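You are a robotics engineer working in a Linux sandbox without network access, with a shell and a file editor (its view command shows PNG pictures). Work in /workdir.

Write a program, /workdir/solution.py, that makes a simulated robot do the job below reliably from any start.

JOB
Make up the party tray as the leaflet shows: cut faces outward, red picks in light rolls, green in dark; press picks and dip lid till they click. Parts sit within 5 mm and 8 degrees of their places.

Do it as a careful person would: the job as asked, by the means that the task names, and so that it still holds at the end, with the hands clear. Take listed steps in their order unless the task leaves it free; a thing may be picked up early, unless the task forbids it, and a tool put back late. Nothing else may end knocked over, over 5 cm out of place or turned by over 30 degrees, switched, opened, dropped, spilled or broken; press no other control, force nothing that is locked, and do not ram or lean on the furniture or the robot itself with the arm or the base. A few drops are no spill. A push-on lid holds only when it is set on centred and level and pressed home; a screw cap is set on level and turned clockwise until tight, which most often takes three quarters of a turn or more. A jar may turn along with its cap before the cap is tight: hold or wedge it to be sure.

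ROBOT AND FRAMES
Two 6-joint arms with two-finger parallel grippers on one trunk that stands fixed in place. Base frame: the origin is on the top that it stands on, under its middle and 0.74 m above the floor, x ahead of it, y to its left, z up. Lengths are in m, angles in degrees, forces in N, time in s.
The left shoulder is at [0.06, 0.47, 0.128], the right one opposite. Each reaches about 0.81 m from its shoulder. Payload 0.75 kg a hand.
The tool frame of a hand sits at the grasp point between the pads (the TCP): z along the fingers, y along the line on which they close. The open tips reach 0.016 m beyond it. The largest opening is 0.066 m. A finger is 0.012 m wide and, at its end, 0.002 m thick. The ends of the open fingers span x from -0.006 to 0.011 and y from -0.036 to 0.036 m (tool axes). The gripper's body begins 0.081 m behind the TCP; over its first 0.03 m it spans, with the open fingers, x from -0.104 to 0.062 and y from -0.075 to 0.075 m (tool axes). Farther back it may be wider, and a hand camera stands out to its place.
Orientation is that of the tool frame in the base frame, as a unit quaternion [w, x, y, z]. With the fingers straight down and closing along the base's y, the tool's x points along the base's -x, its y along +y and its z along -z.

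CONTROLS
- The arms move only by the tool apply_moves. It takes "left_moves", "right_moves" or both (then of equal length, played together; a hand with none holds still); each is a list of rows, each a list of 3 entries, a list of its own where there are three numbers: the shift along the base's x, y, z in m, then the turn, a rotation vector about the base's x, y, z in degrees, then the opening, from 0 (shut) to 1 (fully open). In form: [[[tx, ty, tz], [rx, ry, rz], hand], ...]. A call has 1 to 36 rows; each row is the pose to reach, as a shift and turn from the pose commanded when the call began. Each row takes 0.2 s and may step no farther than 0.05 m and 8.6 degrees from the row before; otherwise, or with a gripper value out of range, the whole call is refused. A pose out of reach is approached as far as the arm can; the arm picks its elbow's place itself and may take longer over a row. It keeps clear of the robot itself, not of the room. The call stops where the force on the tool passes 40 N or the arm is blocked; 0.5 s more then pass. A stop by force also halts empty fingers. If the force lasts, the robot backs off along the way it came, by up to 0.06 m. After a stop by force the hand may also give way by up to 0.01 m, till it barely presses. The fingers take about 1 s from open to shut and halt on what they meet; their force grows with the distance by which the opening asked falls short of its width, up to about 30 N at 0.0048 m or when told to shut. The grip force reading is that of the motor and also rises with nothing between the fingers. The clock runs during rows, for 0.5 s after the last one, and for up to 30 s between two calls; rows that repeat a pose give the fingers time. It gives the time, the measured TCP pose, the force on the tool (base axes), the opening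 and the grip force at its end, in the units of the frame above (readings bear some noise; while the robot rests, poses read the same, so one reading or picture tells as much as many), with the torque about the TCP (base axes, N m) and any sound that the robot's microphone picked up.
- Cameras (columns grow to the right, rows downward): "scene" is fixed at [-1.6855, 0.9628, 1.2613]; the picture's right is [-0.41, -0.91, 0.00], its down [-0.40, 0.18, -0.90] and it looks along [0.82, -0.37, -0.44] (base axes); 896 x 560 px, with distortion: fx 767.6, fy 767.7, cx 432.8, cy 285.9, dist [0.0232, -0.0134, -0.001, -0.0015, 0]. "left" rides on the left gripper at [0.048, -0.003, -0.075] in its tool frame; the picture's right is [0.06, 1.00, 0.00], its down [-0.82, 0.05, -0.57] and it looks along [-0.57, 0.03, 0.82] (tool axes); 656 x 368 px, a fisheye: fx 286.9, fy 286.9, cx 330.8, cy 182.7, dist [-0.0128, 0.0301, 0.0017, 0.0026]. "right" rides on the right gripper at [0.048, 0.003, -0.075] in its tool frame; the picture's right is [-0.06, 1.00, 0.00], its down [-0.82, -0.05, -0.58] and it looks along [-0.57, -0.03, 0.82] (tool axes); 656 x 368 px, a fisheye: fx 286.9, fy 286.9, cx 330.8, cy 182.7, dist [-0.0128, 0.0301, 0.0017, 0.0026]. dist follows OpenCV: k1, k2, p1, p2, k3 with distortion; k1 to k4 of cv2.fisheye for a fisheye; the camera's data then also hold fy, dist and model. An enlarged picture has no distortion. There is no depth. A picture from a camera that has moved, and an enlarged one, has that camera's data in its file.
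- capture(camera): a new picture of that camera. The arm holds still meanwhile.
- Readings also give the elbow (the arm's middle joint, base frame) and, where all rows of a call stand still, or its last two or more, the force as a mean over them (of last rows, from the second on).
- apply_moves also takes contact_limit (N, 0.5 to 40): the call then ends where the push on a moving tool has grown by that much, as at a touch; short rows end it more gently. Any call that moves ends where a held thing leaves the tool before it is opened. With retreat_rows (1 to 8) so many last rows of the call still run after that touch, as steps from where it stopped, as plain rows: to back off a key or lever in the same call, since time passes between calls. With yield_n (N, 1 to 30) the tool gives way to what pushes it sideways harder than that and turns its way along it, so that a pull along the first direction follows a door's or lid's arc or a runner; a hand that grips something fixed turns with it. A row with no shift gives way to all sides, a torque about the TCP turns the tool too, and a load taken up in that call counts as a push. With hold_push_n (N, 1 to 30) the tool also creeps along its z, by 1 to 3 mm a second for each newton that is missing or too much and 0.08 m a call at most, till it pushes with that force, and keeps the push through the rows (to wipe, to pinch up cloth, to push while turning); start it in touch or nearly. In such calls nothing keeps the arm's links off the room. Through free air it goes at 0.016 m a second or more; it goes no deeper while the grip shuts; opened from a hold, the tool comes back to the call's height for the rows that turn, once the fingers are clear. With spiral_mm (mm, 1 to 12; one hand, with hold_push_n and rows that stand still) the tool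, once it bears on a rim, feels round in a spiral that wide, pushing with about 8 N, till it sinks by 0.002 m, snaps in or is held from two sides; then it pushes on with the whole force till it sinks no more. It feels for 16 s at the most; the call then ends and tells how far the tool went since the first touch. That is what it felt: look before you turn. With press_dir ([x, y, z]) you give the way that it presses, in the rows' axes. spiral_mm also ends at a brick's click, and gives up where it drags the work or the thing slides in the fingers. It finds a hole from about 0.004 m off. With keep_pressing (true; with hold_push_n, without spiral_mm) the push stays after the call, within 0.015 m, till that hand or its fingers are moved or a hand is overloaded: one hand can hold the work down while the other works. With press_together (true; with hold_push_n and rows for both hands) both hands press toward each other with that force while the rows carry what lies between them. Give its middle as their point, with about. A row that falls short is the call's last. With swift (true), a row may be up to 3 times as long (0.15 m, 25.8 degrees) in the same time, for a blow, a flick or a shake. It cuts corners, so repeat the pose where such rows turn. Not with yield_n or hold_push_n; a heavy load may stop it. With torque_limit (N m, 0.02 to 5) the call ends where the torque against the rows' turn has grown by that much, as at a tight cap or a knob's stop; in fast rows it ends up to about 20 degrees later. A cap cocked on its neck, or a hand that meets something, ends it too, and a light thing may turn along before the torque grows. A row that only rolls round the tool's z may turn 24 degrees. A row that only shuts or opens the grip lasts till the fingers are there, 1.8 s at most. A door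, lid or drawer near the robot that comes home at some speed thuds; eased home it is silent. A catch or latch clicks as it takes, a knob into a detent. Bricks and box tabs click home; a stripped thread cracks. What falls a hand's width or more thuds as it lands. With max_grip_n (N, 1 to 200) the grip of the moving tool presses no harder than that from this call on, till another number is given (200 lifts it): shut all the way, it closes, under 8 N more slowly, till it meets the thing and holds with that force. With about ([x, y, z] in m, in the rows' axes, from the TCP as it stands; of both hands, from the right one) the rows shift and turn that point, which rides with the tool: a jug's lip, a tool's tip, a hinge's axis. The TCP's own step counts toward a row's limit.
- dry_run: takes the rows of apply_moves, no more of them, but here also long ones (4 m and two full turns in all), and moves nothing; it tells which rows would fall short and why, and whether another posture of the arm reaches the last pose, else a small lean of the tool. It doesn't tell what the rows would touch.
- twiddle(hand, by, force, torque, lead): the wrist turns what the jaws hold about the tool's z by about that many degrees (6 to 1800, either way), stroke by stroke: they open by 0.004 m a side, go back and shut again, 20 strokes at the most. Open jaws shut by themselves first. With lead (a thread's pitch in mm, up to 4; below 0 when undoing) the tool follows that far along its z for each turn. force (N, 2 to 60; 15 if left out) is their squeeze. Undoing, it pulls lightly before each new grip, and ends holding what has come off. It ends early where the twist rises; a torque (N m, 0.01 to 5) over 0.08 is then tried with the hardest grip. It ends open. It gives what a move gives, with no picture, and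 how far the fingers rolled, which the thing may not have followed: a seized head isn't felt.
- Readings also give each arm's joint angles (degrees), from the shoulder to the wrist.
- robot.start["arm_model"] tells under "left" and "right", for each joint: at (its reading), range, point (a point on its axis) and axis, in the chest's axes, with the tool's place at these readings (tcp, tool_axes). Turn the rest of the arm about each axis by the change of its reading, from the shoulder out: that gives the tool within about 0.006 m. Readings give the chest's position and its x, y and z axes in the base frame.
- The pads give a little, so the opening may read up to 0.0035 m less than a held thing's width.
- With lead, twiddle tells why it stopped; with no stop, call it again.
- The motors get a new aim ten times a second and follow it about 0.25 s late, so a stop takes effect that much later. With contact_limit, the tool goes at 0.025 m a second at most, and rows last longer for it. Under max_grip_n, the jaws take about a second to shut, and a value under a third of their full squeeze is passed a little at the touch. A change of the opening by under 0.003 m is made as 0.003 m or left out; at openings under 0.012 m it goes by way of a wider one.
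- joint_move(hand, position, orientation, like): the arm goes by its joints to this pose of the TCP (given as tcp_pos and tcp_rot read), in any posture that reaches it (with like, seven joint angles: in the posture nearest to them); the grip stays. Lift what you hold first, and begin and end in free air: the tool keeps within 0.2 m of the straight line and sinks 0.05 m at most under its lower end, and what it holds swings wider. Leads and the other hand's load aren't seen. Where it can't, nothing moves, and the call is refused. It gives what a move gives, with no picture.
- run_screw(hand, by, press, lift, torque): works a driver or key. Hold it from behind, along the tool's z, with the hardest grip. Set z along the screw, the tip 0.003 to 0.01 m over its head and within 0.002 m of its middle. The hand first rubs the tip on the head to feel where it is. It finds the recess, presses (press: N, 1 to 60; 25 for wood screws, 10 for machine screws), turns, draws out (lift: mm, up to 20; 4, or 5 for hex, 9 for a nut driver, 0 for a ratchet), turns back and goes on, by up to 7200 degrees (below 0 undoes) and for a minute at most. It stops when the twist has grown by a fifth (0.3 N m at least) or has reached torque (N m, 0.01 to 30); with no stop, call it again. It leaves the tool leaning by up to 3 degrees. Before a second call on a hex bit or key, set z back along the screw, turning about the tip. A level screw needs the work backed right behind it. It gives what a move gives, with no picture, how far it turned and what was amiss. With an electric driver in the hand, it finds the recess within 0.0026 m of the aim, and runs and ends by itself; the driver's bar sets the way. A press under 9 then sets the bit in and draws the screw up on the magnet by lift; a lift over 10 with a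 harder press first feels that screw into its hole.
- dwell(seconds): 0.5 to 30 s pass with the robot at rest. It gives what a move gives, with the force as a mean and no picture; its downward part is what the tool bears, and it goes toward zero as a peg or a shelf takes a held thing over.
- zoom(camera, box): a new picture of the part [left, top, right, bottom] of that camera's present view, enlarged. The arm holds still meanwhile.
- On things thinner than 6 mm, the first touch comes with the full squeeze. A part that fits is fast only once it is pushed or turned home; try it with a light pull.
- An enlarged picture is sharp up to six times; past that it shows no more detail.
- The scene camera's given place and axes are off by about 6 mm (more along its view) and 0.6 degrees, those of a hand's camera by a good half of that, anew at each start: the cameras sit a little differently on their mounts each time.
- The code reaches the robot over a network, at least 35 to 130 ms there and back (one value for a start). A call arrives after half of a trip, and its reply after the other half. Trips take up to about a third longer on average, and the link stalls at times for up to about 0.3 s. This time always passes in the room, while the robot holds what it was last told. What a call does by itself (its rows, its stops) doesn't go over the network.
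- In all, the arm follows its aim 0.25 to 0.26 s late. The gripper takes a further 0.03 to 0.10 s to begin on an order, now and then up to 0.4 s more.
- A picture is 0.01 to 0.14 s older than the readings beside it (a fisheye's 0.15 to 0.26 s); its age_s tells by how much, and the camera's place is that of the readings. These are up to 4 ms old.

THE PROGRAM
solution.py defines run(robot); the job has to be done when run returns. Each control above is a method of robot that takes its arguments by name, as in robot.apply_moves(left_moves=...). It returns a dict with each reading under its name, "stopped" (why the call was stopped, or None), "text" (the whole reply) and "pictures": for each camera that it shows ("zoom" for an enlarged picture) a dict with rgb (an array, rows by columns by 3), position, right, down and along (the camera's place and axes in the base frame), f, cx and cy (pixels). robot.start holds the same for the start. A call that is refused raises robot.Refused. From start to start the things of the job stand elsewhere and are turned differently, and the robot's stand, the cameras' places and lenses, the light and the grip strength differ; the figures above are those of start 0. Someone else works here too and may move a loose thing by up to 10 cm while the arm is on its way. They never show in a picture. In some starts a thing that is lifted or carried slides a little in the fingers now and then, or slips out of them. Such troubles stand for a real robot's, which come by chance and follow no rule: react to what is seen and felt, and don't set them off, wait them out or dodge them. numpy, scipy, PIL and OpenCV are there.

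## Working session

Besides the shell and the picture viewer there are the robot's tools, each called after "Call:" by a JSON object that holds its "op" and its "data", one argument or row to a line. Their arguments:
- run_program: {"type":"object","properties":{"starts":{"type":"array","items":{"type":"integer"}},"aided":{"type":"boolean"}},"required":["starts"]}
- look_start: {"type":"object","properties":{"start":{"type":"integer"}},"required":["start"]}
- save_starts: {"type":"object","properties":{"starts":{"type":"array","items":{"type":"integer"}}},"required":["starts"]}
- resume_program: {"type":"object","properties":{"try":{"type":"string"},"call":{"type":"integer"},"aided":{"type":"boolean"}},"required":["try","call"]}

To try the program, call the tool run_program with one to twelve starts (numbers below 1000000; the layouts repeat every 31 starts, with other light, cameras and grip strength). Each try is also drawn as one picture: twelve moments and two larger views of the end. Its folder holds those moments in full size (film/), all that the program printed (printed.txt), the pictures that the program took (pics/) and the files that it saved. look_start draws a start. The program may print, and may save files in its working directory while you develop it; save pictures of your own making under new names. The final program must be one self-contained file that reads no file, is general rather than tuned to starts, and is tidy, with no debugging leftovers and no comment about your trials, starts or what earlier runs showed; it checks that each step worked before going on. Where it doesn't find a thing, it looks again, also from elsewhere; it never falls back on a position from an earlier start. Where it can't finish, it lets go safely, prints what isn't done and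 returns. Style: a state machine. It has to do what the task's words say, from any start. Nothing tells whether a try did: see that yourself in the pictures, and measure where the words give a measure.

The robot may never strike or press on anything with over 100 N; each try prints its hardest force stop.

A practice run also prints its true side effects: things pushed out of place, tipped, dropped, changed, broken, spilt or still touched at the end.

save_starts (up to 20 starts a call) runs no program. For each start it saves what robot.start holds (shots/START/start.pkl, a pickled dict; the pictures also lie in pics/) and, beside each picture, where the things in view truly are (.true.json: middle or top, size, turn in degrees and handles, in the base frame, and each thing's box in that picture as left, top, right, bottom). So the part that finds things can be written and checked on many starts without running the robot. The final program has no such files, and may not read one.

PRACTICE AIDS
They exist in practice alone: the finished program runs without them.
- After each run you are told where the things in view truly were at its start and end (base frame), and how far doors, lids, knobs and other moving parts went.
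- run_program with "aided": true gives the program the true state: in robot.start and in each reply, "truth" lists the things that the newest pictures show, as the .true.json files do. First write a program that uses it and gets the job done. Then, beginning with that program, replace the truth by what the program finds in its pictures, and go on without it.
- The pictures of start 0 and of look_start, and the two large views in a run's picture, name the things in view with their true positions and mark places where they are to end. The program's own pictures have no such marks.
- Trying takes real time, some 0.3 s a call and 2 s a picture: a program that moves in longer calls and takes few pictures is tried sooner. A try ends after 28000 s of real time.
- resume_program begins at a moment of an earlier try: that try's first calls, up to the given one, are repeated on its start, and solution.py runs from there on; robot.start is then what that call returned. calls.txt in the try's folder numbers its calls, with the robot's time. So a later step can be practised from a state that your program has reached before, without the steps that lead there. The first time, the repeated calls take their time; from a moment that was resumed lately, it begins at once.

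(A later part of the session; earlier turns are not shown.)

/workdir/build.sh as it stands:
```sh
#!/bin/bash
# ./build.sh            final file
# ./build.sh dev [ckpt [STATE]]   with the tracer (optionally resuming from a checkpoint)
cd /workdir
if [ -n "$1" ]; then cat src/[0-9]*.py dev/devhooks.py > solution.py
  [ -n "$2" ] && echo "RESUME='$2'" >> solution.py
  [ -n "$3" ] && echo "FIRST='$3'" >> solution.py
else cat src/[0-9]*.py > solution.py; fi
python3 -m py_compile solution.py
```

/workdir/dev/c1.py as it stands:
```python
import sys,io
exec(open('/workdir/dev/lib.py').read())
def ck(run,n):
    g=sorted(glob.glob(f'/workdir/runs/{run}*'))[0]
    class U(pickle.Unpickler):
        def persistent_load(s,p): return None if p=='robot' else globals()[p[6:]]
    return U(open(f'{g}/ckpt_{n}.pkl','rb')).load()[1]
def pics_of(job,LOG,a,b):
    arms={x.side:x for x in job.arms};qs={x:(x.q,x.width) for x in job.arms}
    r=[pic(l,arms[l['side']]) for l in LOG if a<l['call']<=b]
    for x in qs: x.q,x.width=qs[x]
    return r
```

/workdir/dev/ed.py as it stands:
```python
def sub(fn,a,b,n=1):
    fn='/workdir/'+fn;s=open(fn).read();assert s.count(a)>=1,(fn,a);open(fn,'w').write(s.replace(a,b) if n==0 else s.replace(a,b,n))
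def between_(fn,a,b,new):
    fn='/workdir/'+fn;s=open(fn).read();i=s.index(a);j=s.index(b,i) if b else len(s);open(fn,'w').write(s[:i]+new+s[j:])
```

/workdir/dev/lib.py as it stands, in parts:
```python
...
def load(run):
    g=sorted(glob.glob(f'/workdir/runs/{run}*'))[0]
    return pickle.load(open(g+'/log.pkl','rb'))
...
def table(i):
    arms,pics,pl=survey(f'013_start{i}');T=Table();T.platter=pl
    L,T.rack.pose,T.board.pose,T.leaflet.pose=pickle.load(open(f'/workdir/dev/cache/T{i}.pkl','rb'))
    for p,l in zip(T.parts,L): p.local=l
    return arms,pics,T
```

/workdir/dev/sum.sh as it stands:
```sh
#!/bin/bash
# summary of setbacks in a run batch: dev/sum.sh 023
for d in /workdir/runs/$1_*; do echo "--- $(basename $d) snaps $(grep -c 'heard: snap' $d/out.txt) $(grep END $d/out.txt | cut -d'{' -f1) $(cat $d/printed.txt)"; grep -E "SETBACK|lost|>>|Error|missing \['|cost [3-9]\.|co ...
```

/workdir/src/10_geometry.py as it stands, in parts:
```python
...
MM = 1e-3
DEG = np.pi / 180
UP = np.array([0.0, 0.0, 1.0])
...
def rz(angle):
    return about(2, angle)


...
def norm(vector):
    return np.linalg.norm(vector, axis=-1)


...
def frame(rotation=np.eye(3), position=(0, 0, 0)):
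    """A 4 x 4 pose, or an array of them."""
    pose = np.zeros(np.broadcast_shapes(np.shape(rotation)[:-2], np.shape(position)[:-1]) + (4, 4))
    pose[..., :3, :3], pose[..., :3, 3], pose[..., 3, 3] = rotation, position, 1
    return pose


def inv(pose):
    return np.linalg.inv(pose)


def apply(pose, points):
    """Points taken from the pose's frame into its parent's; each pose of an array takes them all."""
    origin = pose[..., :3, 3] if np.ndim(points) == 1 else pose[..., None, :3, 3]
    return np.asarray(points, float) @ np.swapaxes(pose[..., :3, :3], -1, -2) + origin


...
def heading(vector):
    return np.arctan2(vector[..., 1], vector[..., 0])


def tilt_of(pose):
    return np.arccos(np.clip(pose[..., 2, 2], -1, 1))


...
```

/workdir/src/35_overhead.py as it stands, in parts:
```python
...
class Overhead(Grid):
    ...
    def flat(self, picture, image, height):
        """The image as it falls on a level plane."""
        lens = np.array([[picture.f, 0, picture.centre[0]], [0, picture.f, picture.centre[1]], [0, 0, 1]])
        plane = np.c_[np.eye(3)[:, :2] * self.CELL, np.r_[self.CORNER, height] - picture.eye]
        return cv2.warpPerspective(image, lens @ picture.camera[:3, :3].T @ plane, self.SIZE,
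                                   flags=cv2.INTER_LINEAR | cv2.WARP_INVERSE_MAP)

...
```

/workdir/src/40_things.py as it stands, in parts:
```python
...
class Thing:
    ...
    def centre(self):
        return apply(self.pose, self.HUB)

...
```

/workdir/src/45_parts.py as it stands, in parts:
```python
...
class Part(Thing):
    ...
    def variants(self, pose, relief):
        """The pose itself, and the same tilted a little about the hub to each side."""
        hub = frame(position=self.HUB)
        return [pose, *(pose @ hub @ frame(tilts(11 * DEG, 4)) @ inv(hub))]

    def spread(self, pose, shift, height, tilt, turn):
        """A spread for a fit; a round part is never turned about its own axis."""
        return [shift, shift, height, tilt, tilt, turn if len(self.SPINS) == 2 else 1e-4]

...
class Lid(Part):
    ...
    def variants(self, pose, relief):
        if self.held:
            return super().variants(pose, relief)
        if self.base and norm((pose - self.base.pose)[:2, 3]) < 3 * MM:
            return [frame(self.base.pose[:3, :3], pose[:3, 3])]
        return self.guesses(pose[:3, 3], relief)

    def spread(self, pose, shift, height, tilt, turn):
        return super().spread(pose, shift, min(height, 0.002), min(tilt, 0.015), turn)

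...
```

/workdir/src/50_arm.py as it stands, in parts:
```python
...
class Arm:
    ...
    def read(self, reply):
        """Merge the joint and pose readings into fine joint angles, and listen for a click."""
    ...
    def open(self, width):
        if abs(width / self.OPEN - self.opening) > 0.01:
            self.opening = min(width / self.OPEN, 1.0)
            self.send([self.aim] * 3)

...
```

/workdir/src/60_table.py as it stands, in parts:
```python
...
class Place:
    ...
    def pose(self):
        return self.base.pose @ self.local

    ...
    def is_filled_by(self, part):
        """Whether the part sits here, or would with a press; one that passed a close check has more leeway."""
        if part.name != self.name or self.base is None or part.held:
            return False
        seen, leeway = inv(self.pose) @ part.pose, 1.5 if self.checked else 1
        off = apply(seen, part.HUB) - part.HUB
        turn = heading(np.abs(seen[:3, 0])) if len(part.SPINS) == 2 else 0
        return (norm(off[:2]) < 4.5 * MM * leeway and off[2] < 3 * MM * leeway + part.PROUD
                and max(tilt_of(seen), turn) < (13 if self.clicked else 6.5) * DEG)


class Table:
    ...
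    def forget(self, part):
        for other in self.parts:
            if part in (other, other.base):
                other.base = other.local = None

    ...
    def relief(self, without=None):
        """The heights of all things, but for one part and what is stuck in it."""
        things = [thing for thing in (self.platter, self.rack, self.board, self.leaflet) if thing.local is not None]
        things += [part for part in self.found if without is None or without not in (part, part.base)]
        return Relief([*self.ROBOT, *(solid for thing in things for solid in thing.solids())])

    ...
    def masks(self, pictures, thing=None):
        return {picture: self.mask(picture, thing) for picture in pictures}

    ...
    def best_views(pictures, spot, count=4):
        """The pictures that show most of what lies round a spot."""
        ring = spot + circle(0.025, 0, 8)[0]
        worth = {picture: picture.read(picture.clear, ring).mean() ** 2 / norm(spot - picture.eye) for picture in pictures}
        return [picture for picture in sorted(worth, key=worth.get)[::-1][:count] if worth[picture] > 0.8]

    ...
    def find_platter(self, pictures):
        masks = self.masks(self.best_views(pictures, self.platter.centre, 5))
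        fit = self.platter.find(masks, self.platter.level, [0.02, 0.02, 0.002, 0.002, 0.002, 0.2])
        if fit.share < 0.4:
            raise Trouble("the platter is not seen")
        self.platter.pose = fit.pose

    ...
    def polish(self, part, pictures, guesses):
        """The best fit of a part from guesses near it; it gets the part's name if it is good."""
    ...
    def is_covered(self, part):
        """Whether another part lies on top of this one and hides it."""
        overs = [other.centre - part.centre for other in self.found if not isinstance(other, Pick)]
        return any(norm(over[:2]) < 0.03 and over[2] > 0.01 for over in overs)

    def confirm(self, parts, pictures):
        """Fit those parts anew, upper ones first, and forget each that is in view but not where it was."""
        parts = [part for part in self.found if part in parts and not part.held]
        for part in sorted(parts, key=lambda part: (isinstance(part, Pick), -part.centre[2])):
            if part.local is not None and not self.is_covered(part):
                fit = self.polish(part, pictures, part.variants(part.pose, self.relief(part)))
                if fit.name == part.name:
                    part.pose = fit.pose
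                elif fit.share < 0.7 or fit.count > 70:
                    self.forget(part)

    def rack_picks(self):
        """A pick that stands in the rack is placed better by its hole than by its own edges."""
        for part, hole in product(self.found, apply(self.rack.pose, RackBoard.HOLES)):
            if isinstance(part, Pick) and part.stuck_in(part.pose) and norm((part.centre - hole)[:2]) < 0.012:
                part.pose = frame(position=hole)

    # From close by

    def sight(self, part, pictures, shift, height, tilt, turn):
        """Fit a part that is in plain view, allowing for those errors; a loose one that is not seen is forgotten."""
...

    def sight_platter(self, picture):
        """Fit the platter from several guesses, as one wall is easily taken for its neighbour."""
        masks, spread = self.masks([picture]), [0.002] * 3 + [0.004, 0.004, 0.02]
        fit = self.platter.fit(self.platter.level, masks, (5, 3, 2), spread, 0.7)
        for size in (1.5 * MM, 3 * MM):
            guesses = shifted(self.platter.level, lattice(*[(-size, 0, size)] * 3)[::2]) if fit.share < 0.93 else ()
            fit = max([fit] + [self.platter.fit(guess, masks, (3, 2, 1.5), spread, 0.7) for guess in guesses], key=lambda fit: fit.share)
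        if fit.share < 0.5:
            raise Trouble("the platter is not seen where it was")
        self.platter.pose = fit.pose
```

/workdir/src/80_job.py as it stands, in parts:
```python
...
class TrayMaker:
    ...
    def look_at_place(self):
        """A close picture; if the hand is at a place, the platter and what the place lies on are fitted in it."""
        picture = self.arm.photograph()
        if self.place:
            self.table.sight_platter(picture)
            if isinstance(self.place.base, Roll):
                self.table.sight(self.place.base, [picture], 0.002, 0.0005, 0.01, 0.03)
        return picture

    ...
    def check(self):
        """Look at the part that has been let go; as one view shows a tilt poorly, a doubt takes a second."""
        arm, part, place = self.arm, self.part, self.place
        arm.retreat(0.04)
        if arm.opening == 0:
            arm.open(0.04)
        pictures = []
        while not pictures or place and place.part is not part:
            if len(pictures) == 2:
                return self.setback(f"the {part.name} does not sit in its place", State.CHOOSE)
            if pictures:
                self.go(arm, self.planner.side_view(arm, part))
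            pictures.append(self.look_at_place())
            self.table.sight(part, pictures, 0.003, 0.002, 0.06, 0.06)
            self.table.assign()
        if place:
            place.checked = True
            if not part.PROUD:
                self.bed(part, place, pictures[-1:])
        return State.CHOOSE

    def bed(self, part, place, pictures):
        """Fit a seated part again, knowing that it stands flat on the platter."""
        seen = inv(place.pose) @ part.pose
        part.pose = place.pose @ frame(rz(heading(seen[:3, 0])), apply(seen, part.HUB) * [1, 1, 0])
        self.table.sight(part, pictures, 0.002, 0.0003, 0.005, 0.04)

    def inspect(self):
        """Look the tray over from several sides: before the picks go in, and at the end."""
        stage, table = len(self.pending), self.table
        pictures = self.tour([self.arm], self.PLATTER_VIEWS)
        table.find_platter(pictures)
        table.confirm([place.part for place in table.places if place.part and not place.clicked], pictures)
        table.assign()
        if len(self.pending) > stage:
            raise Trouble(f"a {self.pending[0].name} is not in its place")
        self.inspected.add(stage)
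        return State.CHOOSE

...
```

Call:
{"op": "run_program", "data": {
  "starts": [62,63,64,65,66]
}}

```text
start 62: the program ran to its end; ended at 976 s after 488 calls; force stops 0; side effects: none; picture: runs/042_start62/film.png
truly, at the start (base frame, m): party platter middle [0.384, -0.003, 0.008], turned -87.0 degrees; ham hoagie portion middle [0.251, 0.4, 0.038], turned -69.0 degrees; turkey hoagie portion middle [0.518, 0.354, 0.034], turned 69.0 degrees; ham hoagie portion middle [0.486, 0.457, 0.038], turned -157.0 degrees; turkey hoagie portion middle [0.195, 0.214, 0.038], turned -40.0 degrees; ham hoagie portion middle [0.18, 0.107, 0.028], turned -72.0 degrees; turkey hoagie portion middle [0.396, 0.478, 0.034], turned -133.0 degrees; honey mustard dip middle [0.19, -0.384, 0.03], turned 146.0 degrees; bead pick middle [0.435, -0.222, 0.046], turned -87.0 degrees; bead pick middle [0.438, -0.264, 0.046], turned -87.0 degrees; bead pick middle [0.443, -0.348, 0.046], turned -87.0 degrees; bead pick middle [0.44, -0.306, 0.046], turned -87.0 degrees; bead pick middle [0.445, -0.39, 0.046], turned -87.0 degrees; bead pick middle [0.448, -0.431, 0.046], turned -87.0 degrees; dip lid middle [0.688, -0.289, 0.005], turned 152.0 degrees; cutting board middle [0.334, 0.314, 0.005], turned -87.0 degrees
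truly, at the end (base frame, m): party platter middle [0.384, -0.003, 0.008], turned -87.0 degrees; ham hoagie portion middle [0.427, 0.074, 0.032], turned 153.0 degrees; turkey hoagie portion middle [0.472, -0.001, 0.032], turned 92.0 degrees; ham hoagie portion middle [0.432, -0.079, 0.032], turned -147.0 degrees; turkey hoagie portion middle [0.338, 0.071, 0.032], turned 32.0 degrees; ham hoagie portion middle [0.295, -0.009, 0.032], turned -87.0 degrees; turkey hoagie portion middle [0.342, -0.081, 0.032], turned 153.0 degrees; honey mustard dip middle [0.384, -0.002, 0.024], turned 38.0 degrees; bead pick middle [0.295, -0.009, 0.066], turned -173.0 degrees; bead pick middle [0.342, -0.081, 0.066], turned 138.0 degrees; bead pick middle [0.432, -0.079, 0.066], turned -135.0 degrees; bead pick middle [0.338, 0.071, 0.066], turned 17.0 degrees; bead pick middle [0.427, 0.074, 0.066], turned -133.0 degrees; bead pick middle [0.472, -0.001, 0.066], turned -22.0 degrees; dip lid middle [0.384, -0.002, 0.042], turned -127.0 degrees; cutting board middle [0.326, -0.333, 0.016], turned -87.0 degrees

start 63: the program ran to its end; ended at 1015 s after 486 calls; force stops 0; side effects: none; picture: runs/042_start63/film.png
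truly, at the start (base frame, m): party platter middle [0.39, -0.01, 0.008], turned -90.0 degrees; ham hoagie portion middle [0.445, 0.201, 0.038], turned -34.0 degrees; turkey hoagie portion middle [0.162, 0.182, 0.028], turned 54.0 degrees; ham hoagie portion middle [0.292, 0.49, 0.034], turned -59.0 degrees; turkey hoagie portion middle [0.273, 0.224, 0.038], turned -49.0 degrees; ham hoagie portion middle [0.423, 0.369, 0.038], turned -170.0 degrees; turkey hoagie portion middle [0.172, 0.262, 0.033], turned 32.0 degrees; honey mustard dip middle [0.58, -0.435, 0.02], turned 101.0 degrees; bead pick middle [0.477, -0.216, 0.046], turned -89.0 degrees; bead pick middle [0.478, -0.258, 0.046], turned -89.0 degrees; bead pick middle [0.479, -0.342, 0.046], turned -89.0 degrees; bead pick middle [0.478, -0.3, 0.046], turned -89.0 degrees; bead pick middle [0.48, -0.384, 0.046], turned -89.0 degrees; bead pick middle [0.48, -0.426, 0.046], turned -89.0 degrees; dip lid middle [0.292, -0.465, 0.015], turned 36.0 degrees; cutting board middle [0.363, -0.322, 0.016], turned -89.0 degrees
truly, at the end (base frame, m): party platter middle [0.39, -0.01, 0.008], turned -90.0 degrees; ham hoagie portion middle [0.302, -0.013, 0.032], turned -90.0 degrees; turkey hoagie portion middle [0.479, -0.008, 0.032], turned -89.0 degrees; ham hoagie portion middle [0.435, -0.086, 0.032], turned 30.0 degrees; turkey hoagie portion middle [0.349, 0.066, 0.032], turned 30.0 degrees; ham hoagie portion middle [0.435, 0.064, 0.032], turned 150.0 degrees; turkey hoagie portion middle [0.347, -0.088, 0.032], turned 150.0 degrees; honey mustard dip middle [0.39, -0.011, 0.024], turned 121.0 degrees; bead pick middle [0.435, -0.086, 0.066], turned 120.0 degrees; bead pick middle [0.479, -0.008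, 0.066], turned -109.0 degrees; bead pick middle [0.302, -0.013, 0.066], turned -103.0 degrees; bead pick middle [0.349, 0.066, 0.066], turned -48.0 degrees; bead pick middle [0.435, 0.064, 0.066], turned 82.0 degrees; bead pick middle [0.347, -0.088, 0.066], turned 51.0 degrees; dip lid middle [0.39, -0.011, 0.042], turned 98.0 degrees; cutting board middle [0.365, 0.319, 0.005], turned -93.0 degrees

start 64: the program ran to its end; ended at 975 s after 482 calls; force stops 0; side effects: none; picture: runs/042_start64/film.png
truly, at the start (base frame, m): party platter middle [0.39, -0.06, 0.008], turned -90.0 degrees; ham hoagie portion middle [0.216, 0.297, 0.038], turned -119.0 degrees; turkey hoagie portion middle [0.244, 0.424, 0.033], turned 113.0 degrees; ham hoagie portion middle [0.475, 0.427, 0.036], turned 141.0 degrees; turkey hoagie portion middle [0.217, 0.156, 0.038], turned -147.0 degrees; ham hoagie portion middle [0.391, 0.14, 0.038], turned -81.0 degrees; turkey hoagie portion middle [0.542, 0.334, 0.033], turned -9.0 degrees; honey mustard dip middle [0.407, -0.506, 0.03], turned -128.0 degrees; bead pick middle [0.455, -0.292, 0.046], turned -85.0 degrees; bead pick middle [0.459, -0.334, 0.046], turned -85.0 degrees; bead pick middle [0.466, -0.417, 0.046], turned -85.0 degrees; bead pick middle [0.462, -0.375, 0.046], turned -85.0 degrees; bead pick middle [0.47, -0.459, 0.046], turned -85.0 degrees; bead pick middle [0.473, -0.501, 0.046], turned -85.0 degrees; dip lid middle [0.632, -0.516, 0.005], turned 84.0 degrees; cutting board middle [0.358, 0.265, 0.005], turned -86.0 degrees
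truly, at the end (base frame, m): party platter middle [0.39, -0.06, 0.008], turned -90.0 degrees; ham hoagie portion middle [0.435, 0.013, 0.032], turned -30.0 degrees; turkey hoagie portion middle [0.347, -0.136, 0.032], turned -30.0 degrees; ham hoagie portion middle [0.436, -0.135, 0.032], turned 30.0 degrees; turkey hoagie portion middle [0.348, 0.015, 0.032], turned 30.0 degrees; ham hoagie portion middle [0.302, -0.063, 0.032], turned 90.0 degrees; turkey hoagie portion middle [0.48, -0.061, 0.032], turned -90.0 degrees; honey mustard dip middle [0.39, -0.06, 0.024], turned -37.0 degrees; bead pick middle [0.435, 0.013, 0.066], turned -116.0 degrees; bead pick middle [0.48, -0.061, 0.066], turned -63.0 degrees; bead pick middle [0.436, -0.135, 0.066], turned 46.0 degrees; bead pick middle [0.347, -0.136, 0.066], turned 116.0 degrees; bead pick middle [0.302, -0.063, 0.066], turned -80.0 degrees; bead pick middle [0.348, 0.015, 0.066], turned -24.0 degrees; dip lid middle [0.39, -0.06, 0.042], turned 45.0 degrees; cutting board middle [0.349, -0.406, 0.016], turned -85.0 degrees

start 65: the program ran to its end; ended at 945 s after 458 calls; force stops 0; side effects: none; picture: runs/042_start65/film.png
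truly, at the start (base frame, m): party platter middle [0.373, 0.026, 0.008], turned -86.0 degrees; ham hoagie portion middle [0.253, 0.515, 0.035], turned -163.0 degrees; turkey hoagie portion middle [0.369, 0.432, 0.038], turned -113.0 degrees; ham hoagie portion middle [0.476, 0.487, 0.038], turned 43.0 degrees; turkey hoagie portion middle [0.517, 0.401, 0.034], turned 131.0 degrees; ham hoagie portion middle [0.143, 0.296, 0.028], turned 74.0 degrees; turkey hoagie portion middle [0.534, 0.313, 0.028], turned -56.0 degrees; honey mustard dip middle [0.211, -0.18, 0.03], turned 39.0 degrees; bead pick middle [0.463, -0.189, 0.046], turned -91.0 degrees; bead pick middle [0.462, -0.231, 0.046], turned -91.0 degrees; bead pick middle [0.461, -0.315, 0.046], turned -91.0 degrees; bead pick middle [0.462, -0.273, 0.046], turned -91.0 degrees; dip lid middle [0.248, -0.357, 0.015], turned 59.0 degrees; cutting board middle [0.334, 0.362, 0.005], turned -89.0 degrees; cutting board middle [0.346, -0.292, 0.016], turned -91.0 degrees; leaflet middle [0.65, 0.04, 0.133], turned -90.0 degrees
truly, at the end (base frame, m): party platter middle [0.373, 0.026, 0.008], turned -86.0 degrees; ham hoagie portion middle [0.423, -0.047, 0.032], turned 33.0 degrees; turkey hoagie portion middle [0.326, 0.1, 0.032], turned -147.0 degrees; ham hoagie portion middle [0.415, 0.105, 0.032], turned -27.0 degrees; turkey hoagie portion middle [0.461, 0.031, 0.032], turned 94.0 degrees; ham hoagie portion middle [0.286, 0.02, 0.032], turned -87.0 degrees; turkey hoagie portion middle [0.335, -0.051, 0.032], turned -26.0 degrees; honey mustard dip middle [0.374, 0.028, 0.024], turned -71.0 degrees; bead pick middle [0.286, 0.02, 0.066], turned -115.0 degrees; bead pick middle [0.335, -0.051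, 0.066], turned 65.0 degrees; bead pick middle [0.423, -0.047, 0.066], turned 132.0 degrees; bead pick middle [0.326, 0.1, 0.066], turned -66.0 degrees; bead pick middle [0.415, 0.105, 0.066], turned 64.0 degrees; bead pick middle [0.461, 0.031, 0.066], turned -61.0 degrees; dip lid middle [0.374, 0.028, 0.042], turned -18.0 degrees; cutting board middle [0.335, 0.362, 0.005], turned -89.0 degrees

start 66: the program ran to its end; ended at 867 s after 426 calls; force stops 0; side effects: none; picture: runs/042_start66/film.png
truly, at the start (base frame, m): party platter middle [0.371, 0.015, 0.008], turned -86.0 degrees; ham hoagie portion middle [0.262, 0.492, 0.034], turned 109.0 degrees; turkey hoagie portion middle [0.25, 0.228, 0.038], turned 101.0 degrees; ham hoagie portion middle [0.401, 0.423, 0.038], turned 2.0 degrees; turkey hoagie portion middle [0.564, 0.337, 0.028], turned 101.0 degrees; ham hoagie portion middle [0.374, 0.243, 0.038], turned -12.0 degrees; turkey hoagie portion middle [0.156, 0.257, 0.033], turned -96.0 degrees; honey mustard dip middle [0.552, -0.331, 0.02], turned 54.0 degrees; bead pick middle [0.49, -0.219, 0.046], turned -92.0 degrees; bead pick middle [0.489, -0.261, 0.046], turned -92.0 degrees; bead pick middle [0.485, -0.345, 0.046], turned -92.0 degrees; bead pick middle [0.487, -0.303, 0.046], turned -92.0 degrees; bead pick middle [0.483, -0.387, 0.046], turned -92.0 degrees; bead pick middle [0.481, -0.429, 0.046], turned -92.0 degrees; dip lid middle [0.398, -0.376, 0.015], turned -81.0 degrees; cutting board middle [0.371, -0.318, 0.016], turned -92.0 degrees
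truly, at the end (base frame, m): party platter middle [0.371, 0.015, 0.008], turned -86.0 degrees; ham hoagie portion middle [0.422, -0.059, 0.032], turned 34.0 degrees; turkey hoagie portion middle [0.324, 0.088, 0.032], turned -147.0 degrees; ham hoagie portion middle [0.284, 0.01, 0.032], turned -87.0 degrees; turkey hoagie portion middle [0.333, -0.063, 0.032], turned -27.0 degrees; ham hoagie portion middle [0.413, 0.093, 0.032], turned -27.0 degrees; turkey hoagie portion middle [0.461, 0.021, 0.032], turned 94.0 degrees; honey mustard dip middle [0.372, 0.016, 0.024], turned -104.0 degrees; bead pick middle [0.284, 0.01, 0.066], turned -19.0 degrees; bead pick middle [0.461, 0.021, 0.066], turned -20.0 degrees; bead pick middle [0.422, -0.059, 0.066], turned 40.0 degrees; bead pick middle [0.324, 0.088, 0.066], turned -72.0 degrees; bead pick middle [0.413, 0.093, 0.066], turned -119.0 degrees; bead pick middle [0.333, -0.063, 0.066], turned 81.0 degrees; dip lid middle [0.372, 0.016, 0.042], turned 123.0 degrees; cutting board middle [0.337, 0.332, 0.005], turned -88.0 degrees
```

```bash
cd /workdir; bash dev/sum.sh 042 | grep -v "dry "; bash dev/sum.sh 039 | grep SETBACK; grep -B3 -A22 "SETBACK #752" runs/041_start57/out.txt | cut -c1-120
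```

```text
--- 042_start62 snaps 7 END 488 976.2 1032 553 MB  
!!!!! SETBACK #444 a light roll is not in its place
--- 042_start63 snaps 7 END 486 1015.1 1076 582 MB  
!!!!! SETBACK #176 the light roll is not seen where it should be
--- 042_start64 snaps 7 END 482 975.0 1042 568 MB  
--- 042_start65 snaps 7 END 458 944.5 1004 568 MB  
--- 042_start66 snaps 7 END 426 867.2 956 553 MB  
!!!!! SETBACK #364 the dark roll is not seen where it should be
   fit green pick 0.92/55 [0.2, 2.7, -0.7, -0.0, -0.0, -0.0] 
   seated [0.9, -0.1, -0.6, 0.3, 0.0] True True
INSPECT #740 t1682
!!!!! SETBACK #752 a dark roll is not in its place
RECOVER #752 t1708
SURVEY #752 t1708
   platter [392.5, -13.2, -0.1, 0.0, 0.1, -0.7] missing []
   place 0 dip cup [0.9, 0.3, -0.1, 0.0, -0.0] False
   place 1 dip lid [-0.6, 0.3, 0.1, 0.1, 0.0] True
   place 2 light roll [2.3, -1.7, 0.8, 0.6, 0.1] False
   place 3 light roll [0.3, 0.1, 1.5, 2.1, 0.1] False
   place 4 light roll [-0.6, 1.1, 1.1, 1.1, -0.2] False
   place 5 dark roll [-1.8, -1.6, 1.1, 2.4, -0.6] False
   place 6 dark roll [-0.5, 0.0, 0.5, 2.2, 0.1] False
   place 7 dark roll [0.3, -0.3, 1.9, 3.6, -0.3] False
   place 8 red pick [-0.3, 0.0, -1.1, 0.4, 0.0] True
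   place 9 red pick [-2.0, -0.1, -1.4, 0.2, 0.0] True
   place 10 red pick [-0.9, 0.2, -2.1, 0.2, 0.0] True
   place 11 green pick [-1.9, 0.1, -1.7, 0.4, 0.0] True
   place 12 green pick [1.7, 0.7, -1.3, 0.2, 0.0] True
   place 13 green pick [3.2, 0.1, -2.2, 0.5, -0.0] True
INSPECT #785 t1788
   platter [392.9, -13.4, 0.0, 0.1, 0.0, -0.7] missing []
   place 0 dip cup [0.9, 0.3, -0.1, 0.0, -0.0] False
   place 1 dip lid [-0.6, 0.3, 0.1, 0.1, 0.0] True
   place 2 light roll [2.9, -2.1, 1.0, 2.0, -0.2] False
```

```bash
cd /workdir && cat > dev/i2.py <<'E'
exec(open('/workdir/dev/c1.py').read())
for run in sys.argv[1:]:
    LOG,_=load(run);L=open(f'/workdir/runs/{run}/out.txt').read()
    for n in map(int,re.findall(r'INSPECT #(\d+)',L)):
        job=ck(run,n);T=job.table;pics=pics_of(job,[l for l in LOG if l['tag']=='survey'],n,n+20)[:5]
        T.find_platter(pics);row=[]
        for k,pl in enumerate(T.places[2:8]):
            part=pl.part;before=part.pose
            fit=T.polish(part,pics,part.variants(part.pose,T.relief(part)));seen=inv(pl.pose)@fit.pose;off=(apply(seen,part.HUB)-part.HUB)/MM
            part.pose=before;masks=T.masks(T.best_views(pics,part.centre),part)
            f2=part.fit(before,masks,(4,3,2.5,2),part.spread(before,.003,.002,.02,.05),.8);s2=inv(pl.pose)@f2.pose;o2=(apply(s2,part.HUB)-part.HUB)/MM
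            print(run,n,k,fit.name,f'{fit.share:.2f}/{fit.count} xy {norm(off[:2]):.1f} z {off[2]:.1f} tilt {tilt_of(seen)/DEG:.1f} | {f2.share:.2f} xy {norm(o2[:2]):.1f} z {o2[2]:.1f} tilt {tilt_of(s2)/DEG:.1f}')
E
(python3 dev/i2.py 042_start62 042_start63 042_start64 > /tmp/a.txt & python3 dev/i2.py 042_start65 042_start66 041_start57 > /tmp/b.txt; wait); cat /tmp/a.txt /tmp/b.txt > /tmp/c.txt; wc -l /tmp/c.txt; sort -k12 -n -r /tmp/c.txt | head -8; echo; sort -k8 -n -r /tmp/c.txt | head -4; echo; sort -k10 -n -r /tmp/c.txt | head -3; echo; sort -k6 -n /tmp/c.txt | head -3; grep None /tmp/c.txt
```

```text
78 /tmp/c.txt
041_start57 740 3 dark roll 0.89/143 xy 5.2 z -0.3 tilt 8.0 | 0.80 xy 2.9 z 0.5 tilt 0.3
042_start62 434 0 light roll 0.92/157 xy 1.7 z 0.6 tilt 6.5 | 0.91 xy 2.2 z 1.3 tilt 0.3
042_start63 306 3 dark roll 0.87/264 xy 4.0 z 0.2 tilt 6.4 | 0.81 xy 1.8 z 0.1 tilt 0.4
042_start62 477 3 dark roll 0.85/191 xy 2.2 z 0.1 tilt 4.5 | 0.86 xy 1.7 z -0.0 tilt 0.3
042_start63 475 5 dark roll 0.84/287 xy 2.3 z 2.8 tilt 4.4 | 0.82 xy 2.3 z 1.0 tilt 1.7
042_start65 447 5 dark roll 0.87/214 xy 2.4 z 2.6 tilt 4.3 | 0.89 xy 1.3 z 1.9 tilt 1.6
042_start63 475 1 light roll 0.87/183 xy 0.8 z 2.5 tilt 4.2 | 0.85 xy 0.3 z 1.9 tilt 1.0
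042_start63 306 2 light roll 0.90/358 xy 4.1 z 0.5 tilt 3.9 | 0.88 xy 2.7 z 0.9 tilt 0.6

041_start57 740 3 dark roll 0.89/143 xy 5.2 z -0.3 tilt 8.0 | 0.80 xy 2.9 z 0.5 tilt 0.3
042_start63 306 2 light roll 0.90/358 xy 4.1 z 0.5 tilt 3.9 | 0.88 xy 2.7 z 0.9 tilt 0.6
042_start63 306 3 dark roll 0.87/264 xy 4.0 z 0.2 tilt 6.4 | 0.81 xy 1.8 z 0.1 tilt 0.4
042_start64 291 2 light roll 0.90/304 xy 3.8 z 0.4 tilt 1.5 | 0.90 xy 3.9 z 0.2 tilt 0.4

042_start65 447 2 light roll 0.95/78 xy 2.1 z 3.1 tilt 2.2 | 0.99 xy 2.3 z 2.7 tilt 0.9
042_start63 475 5 dark roll 0.84/287 xy 2.3 z 2.8 tilt 4.4 | 0.82 xy 2.3 z 1.0 tilt 1.7
042_start63 475 2 light roll 0.92/194 xy 2.6 z 2.7 tilt 2.6 | 0.82 xy 2.8 z 2.7 tilt 2.8

041_start57 785 2 None 0.89/32 xy 1.4 z 0.9 tilt 0.7 | 0.92 xy 1.3 z 0.9 tilt 1.1
042_start66 415 4 dark roll 0.76/170 xy 1.6 z 1.2 tilt 1.6 | 0.78 xy 1.7 z 1.0 tilt 0.8
042_start62 477 4 dark roll 0.79/272 xy 1.2 z 0.7 tilt 1.4 | 0.77 xy 1.7 z 1.0 tilt 1.8
041_start57 785 2 None 0.89/32 xy 1.4 z 0.9 tilt 0.7 | 0.92 xy 1.3 z 0.9 tilt 1.1
```

```bash
cd /workdir && cp -r src dev/src_042 && python3 - <<'E'
exec(open('dev/ed.py').read())
T='src/60_table.py'
sub(T,'''        return (norm(off[:2]) < 4.5 * MM * leeway and off[2] < 3 * MM * leeway + part.PROUD
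                and max(tilt_of(seen), turn) < (13 if self.clicked else 6.5) * DEG)''','''        return (norm(off[:2]) < 4.5 * MM * leeway and off[2] < 3 * MM * leeway + part.PROUD
                and max(tilt_of(seen), turn) < 6.5 * DEG * (2 if self.clicked else leeway))''')
between_(T,'    def confirm','    def rack_picks','''    def confirm(self, parts, pictures):
        """Fit those parts anew, upper ones first, and forget each that is in view but not where it was.

        A part that is still seen in its place keeps the finer pose from its close check.
        """
        parts = [part for part in self.found if part in parts and not part.held]
        for part in sorted(parts, key=lambda part: (isinstance(part, Pick), -part.centre[2])):
            if part.local is None or self.is_covered(part):
                continue
            before = part.pose
            fit = self.polish(part, pictures, part.variants(before, self.relief(part)))
            if fit.name == part.name:
                part.pose = fit.pose
                if any(place.checked and place.part is part and place.is_filled_by(part) for place in self.places):
                    part.pose = before
            elif fit.share < 0.7 or fit.count > 70:
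                self.forget(part)

''')
sub(T,'''    def sight_platter(self, picture):''','''    def sight_seated(self, place, picture):
        """Fit the part in a place of the platter, knowing that it stands flat."""
        seen = inv(place.pose) @ place.part.pose
        place.part.pose = place.pose @ frame(rz(heading(seen[:3, 0])), apply(seen, place.part.HUB) * [1, 1, 0])
        self.sight(place.part, [picture], 0.002, 0.0004, 0.005, 0.04)

    def sight_platter(self, picture):''')
J='src/80_job.py'
sub(J,"self.table.sight(self.place.base, [picture], 0.002, 0.0005, 0.01, 0.03)","self.table.sight_seated(self.place.under, picture)")
sub(J,"self.bed(part, place, pictures[-1:])","self.table.sight_seated(place, pictures[-1])")
between_(J,'    def bed(','    def inspect','')
E
cat > dev/i3.py <<'E'
# roll fit before each pick: old (pose after inspect) vs new (bedded pose, flattened)
exec(open('/workdir/dev/c1.py').read())
for run in sys.argv[1:]:
    LOG,_=load(run);L=open(f'/workdir/runs/{run}/out.txt').read()
    n0=int(re.findall(r'INSPECT #(\d+)',L)[0]);bed=[p.part.local for p in ck(run,n0).table.places[2:8]]
    for n,k in re.findall(r'===== #(\d+) \w+ pick .* place (\d+)',L):
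        n,k=int(n),int(k);l=next(l for l in LOG if l['call']>n and l['tag']=='carry');res=[]
        for new in (0,1):
            job=ck(run,n);T=job.table;pl=T.places[k];p=pics_of(job,[l],0,9999)[0];roll=pl.base
            th={t['name']:t for t in l['things']};T.platter.pose=th['platter']['after']
            m=cv2.imdecode(np.frombuffer(th[roll.name]['mask'],np.uint8),0);T.masks=lambda pics,part=None:{pics[0]:m}
            if new: roll.local=bed[k-8];T.sight_seated(pl.under,p)
            else: T.sight(roll,[p],0.002,0.0005,0.01,0.03)
            f=roll.fit(roll.pose,{p:m},(2,),[1e-5]*6,.9);res.append((f.share,tilt_of(roll.pose)/DEG,apply(roll.pose,UP*.056),pl.pose[:3,3]))
        print(run,k,'old %.2f tilt %.1f new %.2f tilt %.1f'%(res[0][:2]+res[1][:2]),'mouth',((res[1][2]-res[0][2])/MM).round(1),'tip',((res[1][3]-res[0][3])/MM).round(1))
E
(python3 dev/i3.py 042_start62 042_start63 > /tmp/a.txt & python3 dev/i3.py 042_start64 042_start65 042_start66 > /tmp/b.txt; wait); cat /tmp/a.txt /tmp/b.txt
```

```text
042_start62 9 old 0.81 tilt 1.1 new 0.85 tilt 0.2 mouth [-0.4 -0.4 -1.1] tip [-0.5 -0.9 -1.1]
042_start62 8 old 0.95 tilt 1.2 new 0.98 tilt 0.1 mouth [ 0.1  0.3 -1.1] tip [-0.4 -0.1 -1.1]
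042_start62 10 old 0.71 tilt 0.3 new 0.63 tilt 0.1 mouth [ 0.5  0.6 -2.1] tip [ 0.5  0.4 -2.1]
042_start62 13 old 0.90 tilt 0.8 new 0.94 tilt 0.1 mouth [-0.5  0.3 -0.8] tip [-0.8  0.5 -0.8]
042_start62 12 old 0.86 tilt 1.4 new 0.94 tilt 0.2 mouth [ 0.5 -0.5 -0.5] tip [ 0.1 -0.1 -0.5]
042_start62 11 old 0.78 tilt 1.7 new 0.88 tilt 0.2 mouth [-0.4  0.2  0.6] tip [-1.3  0.7  0.5]
042_start63 8 old 0.80 tilt 0.4 new 0.76 tilt 0.0 mouth [ 0.2  0.3 -0.2] tip [ 0.1  0.1 -0.2]
042_start63 9 old 0.79 tilt 0.5 new 0.77 tilt 0.1 mouth [0.  0.5 0.4] tip [-0.1  0.8  0.4]
042_start63 10 old 0.66 tilt 3.9 new 0.79 tilt 0.1 mouth [ 0.7  0.6 -0.7] tip [ 1.8  2.3 -0.8]
042_start63 13 old 0.91 tilt 1.0 new 0.83 tilt 0.0 mouth [-0.2  0.2  0.7] tip [-0.5  0.6  0.7]
042_start63 11 old 0.65 tilt 6.0 new 0.80 tilt 0.1 mouth [ 0.8 -1.6 -0.9] tip [-1.6  0.4 -1. ]
042_start63 12 old 0.73 tilt 0.7 new 0.94 tilt 0.1 mouth [ 0.5  0.7 -1. ] tip [ 0.8  0.9 -1. ]
042_start64 8 old 0.90 tilt 0.3 new 0.89 tilt 0.1 mouth [-0.2 -0.1 -1. ] tip [-0.2 -0.2 -1. ]
042_start64 9 old 0.79 tilt 0.8 new 0.81 tilt 0.1 mouth [ 0.2  0.  -0.6] tip [ 0.6  0.2 -0.6]
042_start64 10 old 0.92 tilt 1.0 new 0.83 tilt 0.2 mouth [ 0.3  0.5 -1.5] tip [ 0.8  0.7 -1.5]
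042_start64 13 old 0.77 tilt 0.7 new 0.82 tilt 0.1 mouth [-0.1  0.1 -0.2] tip [-0.3  0.4 -0.2]
042_start64 12 old 0.81 tilt 0.7 new 0.88 tilt 0.1 mouth [ 0.5  0.4 -0.7] tip [ 0.7  0.7 -0.7]
042_start64 11 old 0.92 tilt 1.1 new 0.82 tilt 0.0 mouth [-0.3  0.1 -0.3] tip [ 0.2 -0.3 -0.3]
042_start65 8 old 0.95 tilt 0.8 new 0.93 tilt 0.2 mouth [-0.2  0.2 -0.7] tip [-0.1 -0.3 -0.7]
042_start65 9 old 0.56 tilt 0.6 new 0.83 tilt 0.2 mouth [-0.7  0.5 -0.5] tip [-0.7  0.1 -0.5]
042_start65 10 old 0.76 tilt 1.3 new 0.61 tilt 0.0 mouth [-0.4  0.8 -0.8] tip [ 0.2  0.6 -0.8]
042_start65 13 old 0.69 tilt 1.5 new 0.81 tilt 0.1 mouth [-0.2  0.2 -0.7] tip [-0.8  0.6 -0.7]
042_start65 12 old 0.91 tilt 0.5 new 0.85 tilt 0.1 mouth [ 0.1  0.2 -0.8] tip [ 0.3  0.  -0.8]
042_start65 11 old 0.78 tilt 1.6 new 0.79 tilt 0.2 mouth [ 0.5 -0.4 -0.2] tip [ 0.8  0.2 -0.2]
042_start66 8 old 0.98 tilt 0.7 new 0.98 tilt 0.1 mouth [-0.   0.4 -0.6] tip [ 0.2  0.1 -0.6]
042_start66 9 old 0.98 tilt 3.0 new 0.81 tilt 0.0 mouth [-0.6 -0.2 -0.2] tip [ 0.8  0.4 -0.2]
042_start66 10 old 0.71 tilt 1.5 new 0.79 tilt 0.1 mouth [ 0.4  0.3 -0.6] tip [ 1.  -0.2 -0.6]
042_start66 13 old 0.81 tilt 2.5 new 0.75 tilt 0.1 mouth [-0.  -0.1  0.4] tip [-1.2  0.5  0.3]
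042_start66 12 old 0.87 tilt 1.2 new 0.74 tilt 0.1 mouth [-0.8 -0.3  0.1] tip [-0.4  0.1  0.1]
042_start66 11 old 0.65 tilt 4.0 new 0.80 tilt 0.1 mouth [ 0.5  1.3 -0.5] tip [ 0.6  3.3 -0.6]
```

```bash
cd /workdir && st(){ cat /tmp/a.txt /tmp/b.txt | awk '{o+=$4;n+=$8;if(m==""||$8<m)m=$8}END{print o/NR,n/NR,m}'; }; st; sed -i 's/\[picture\], 0.002, 0.0004, 0.005, 0.04)/[picture], 0.002, 0.0008, 0.008, 0.04)/' src/60_table.py; (python3 dev/i3.py 042_start62 042_start63 > /tmp/a.txt & python3 dev/i3.py 042_start64 042_start65 042_start66 > /tmp/b.txt; wait); st; grep -B6 "SETBACK #364" runs/039_start47/out.txt | cut -c1-130
```

```text
0.810333 0.828333 0.61
0.810333 0.853667 0.62
   land 1 [0.4, -0.6, 0.9, -0.2, -0.1, 0.3] [0.5, 0.5, 4.4] False
CHECK #353 t772
   fit dark roll 0.85/85 [0.9, -0.1, -0.6, 0.3, -0.7, 0.2] 
===== #355 dark roll right at [0.151, -0.001, 0.028] tilt 1 grip 0 lean 10 cost 0.1 place 5
APPROACH #355 t774
   fit dark roll 0.06/5 [2.8, -4.8, 6.0, 0.0, -0.1, -1.3] FAILED
!!!!! SETBACK #364 the dark roll is not seen where it should be
```

```bash
cd /workdir; ./build.sh dev
```

```text
(no output)
```

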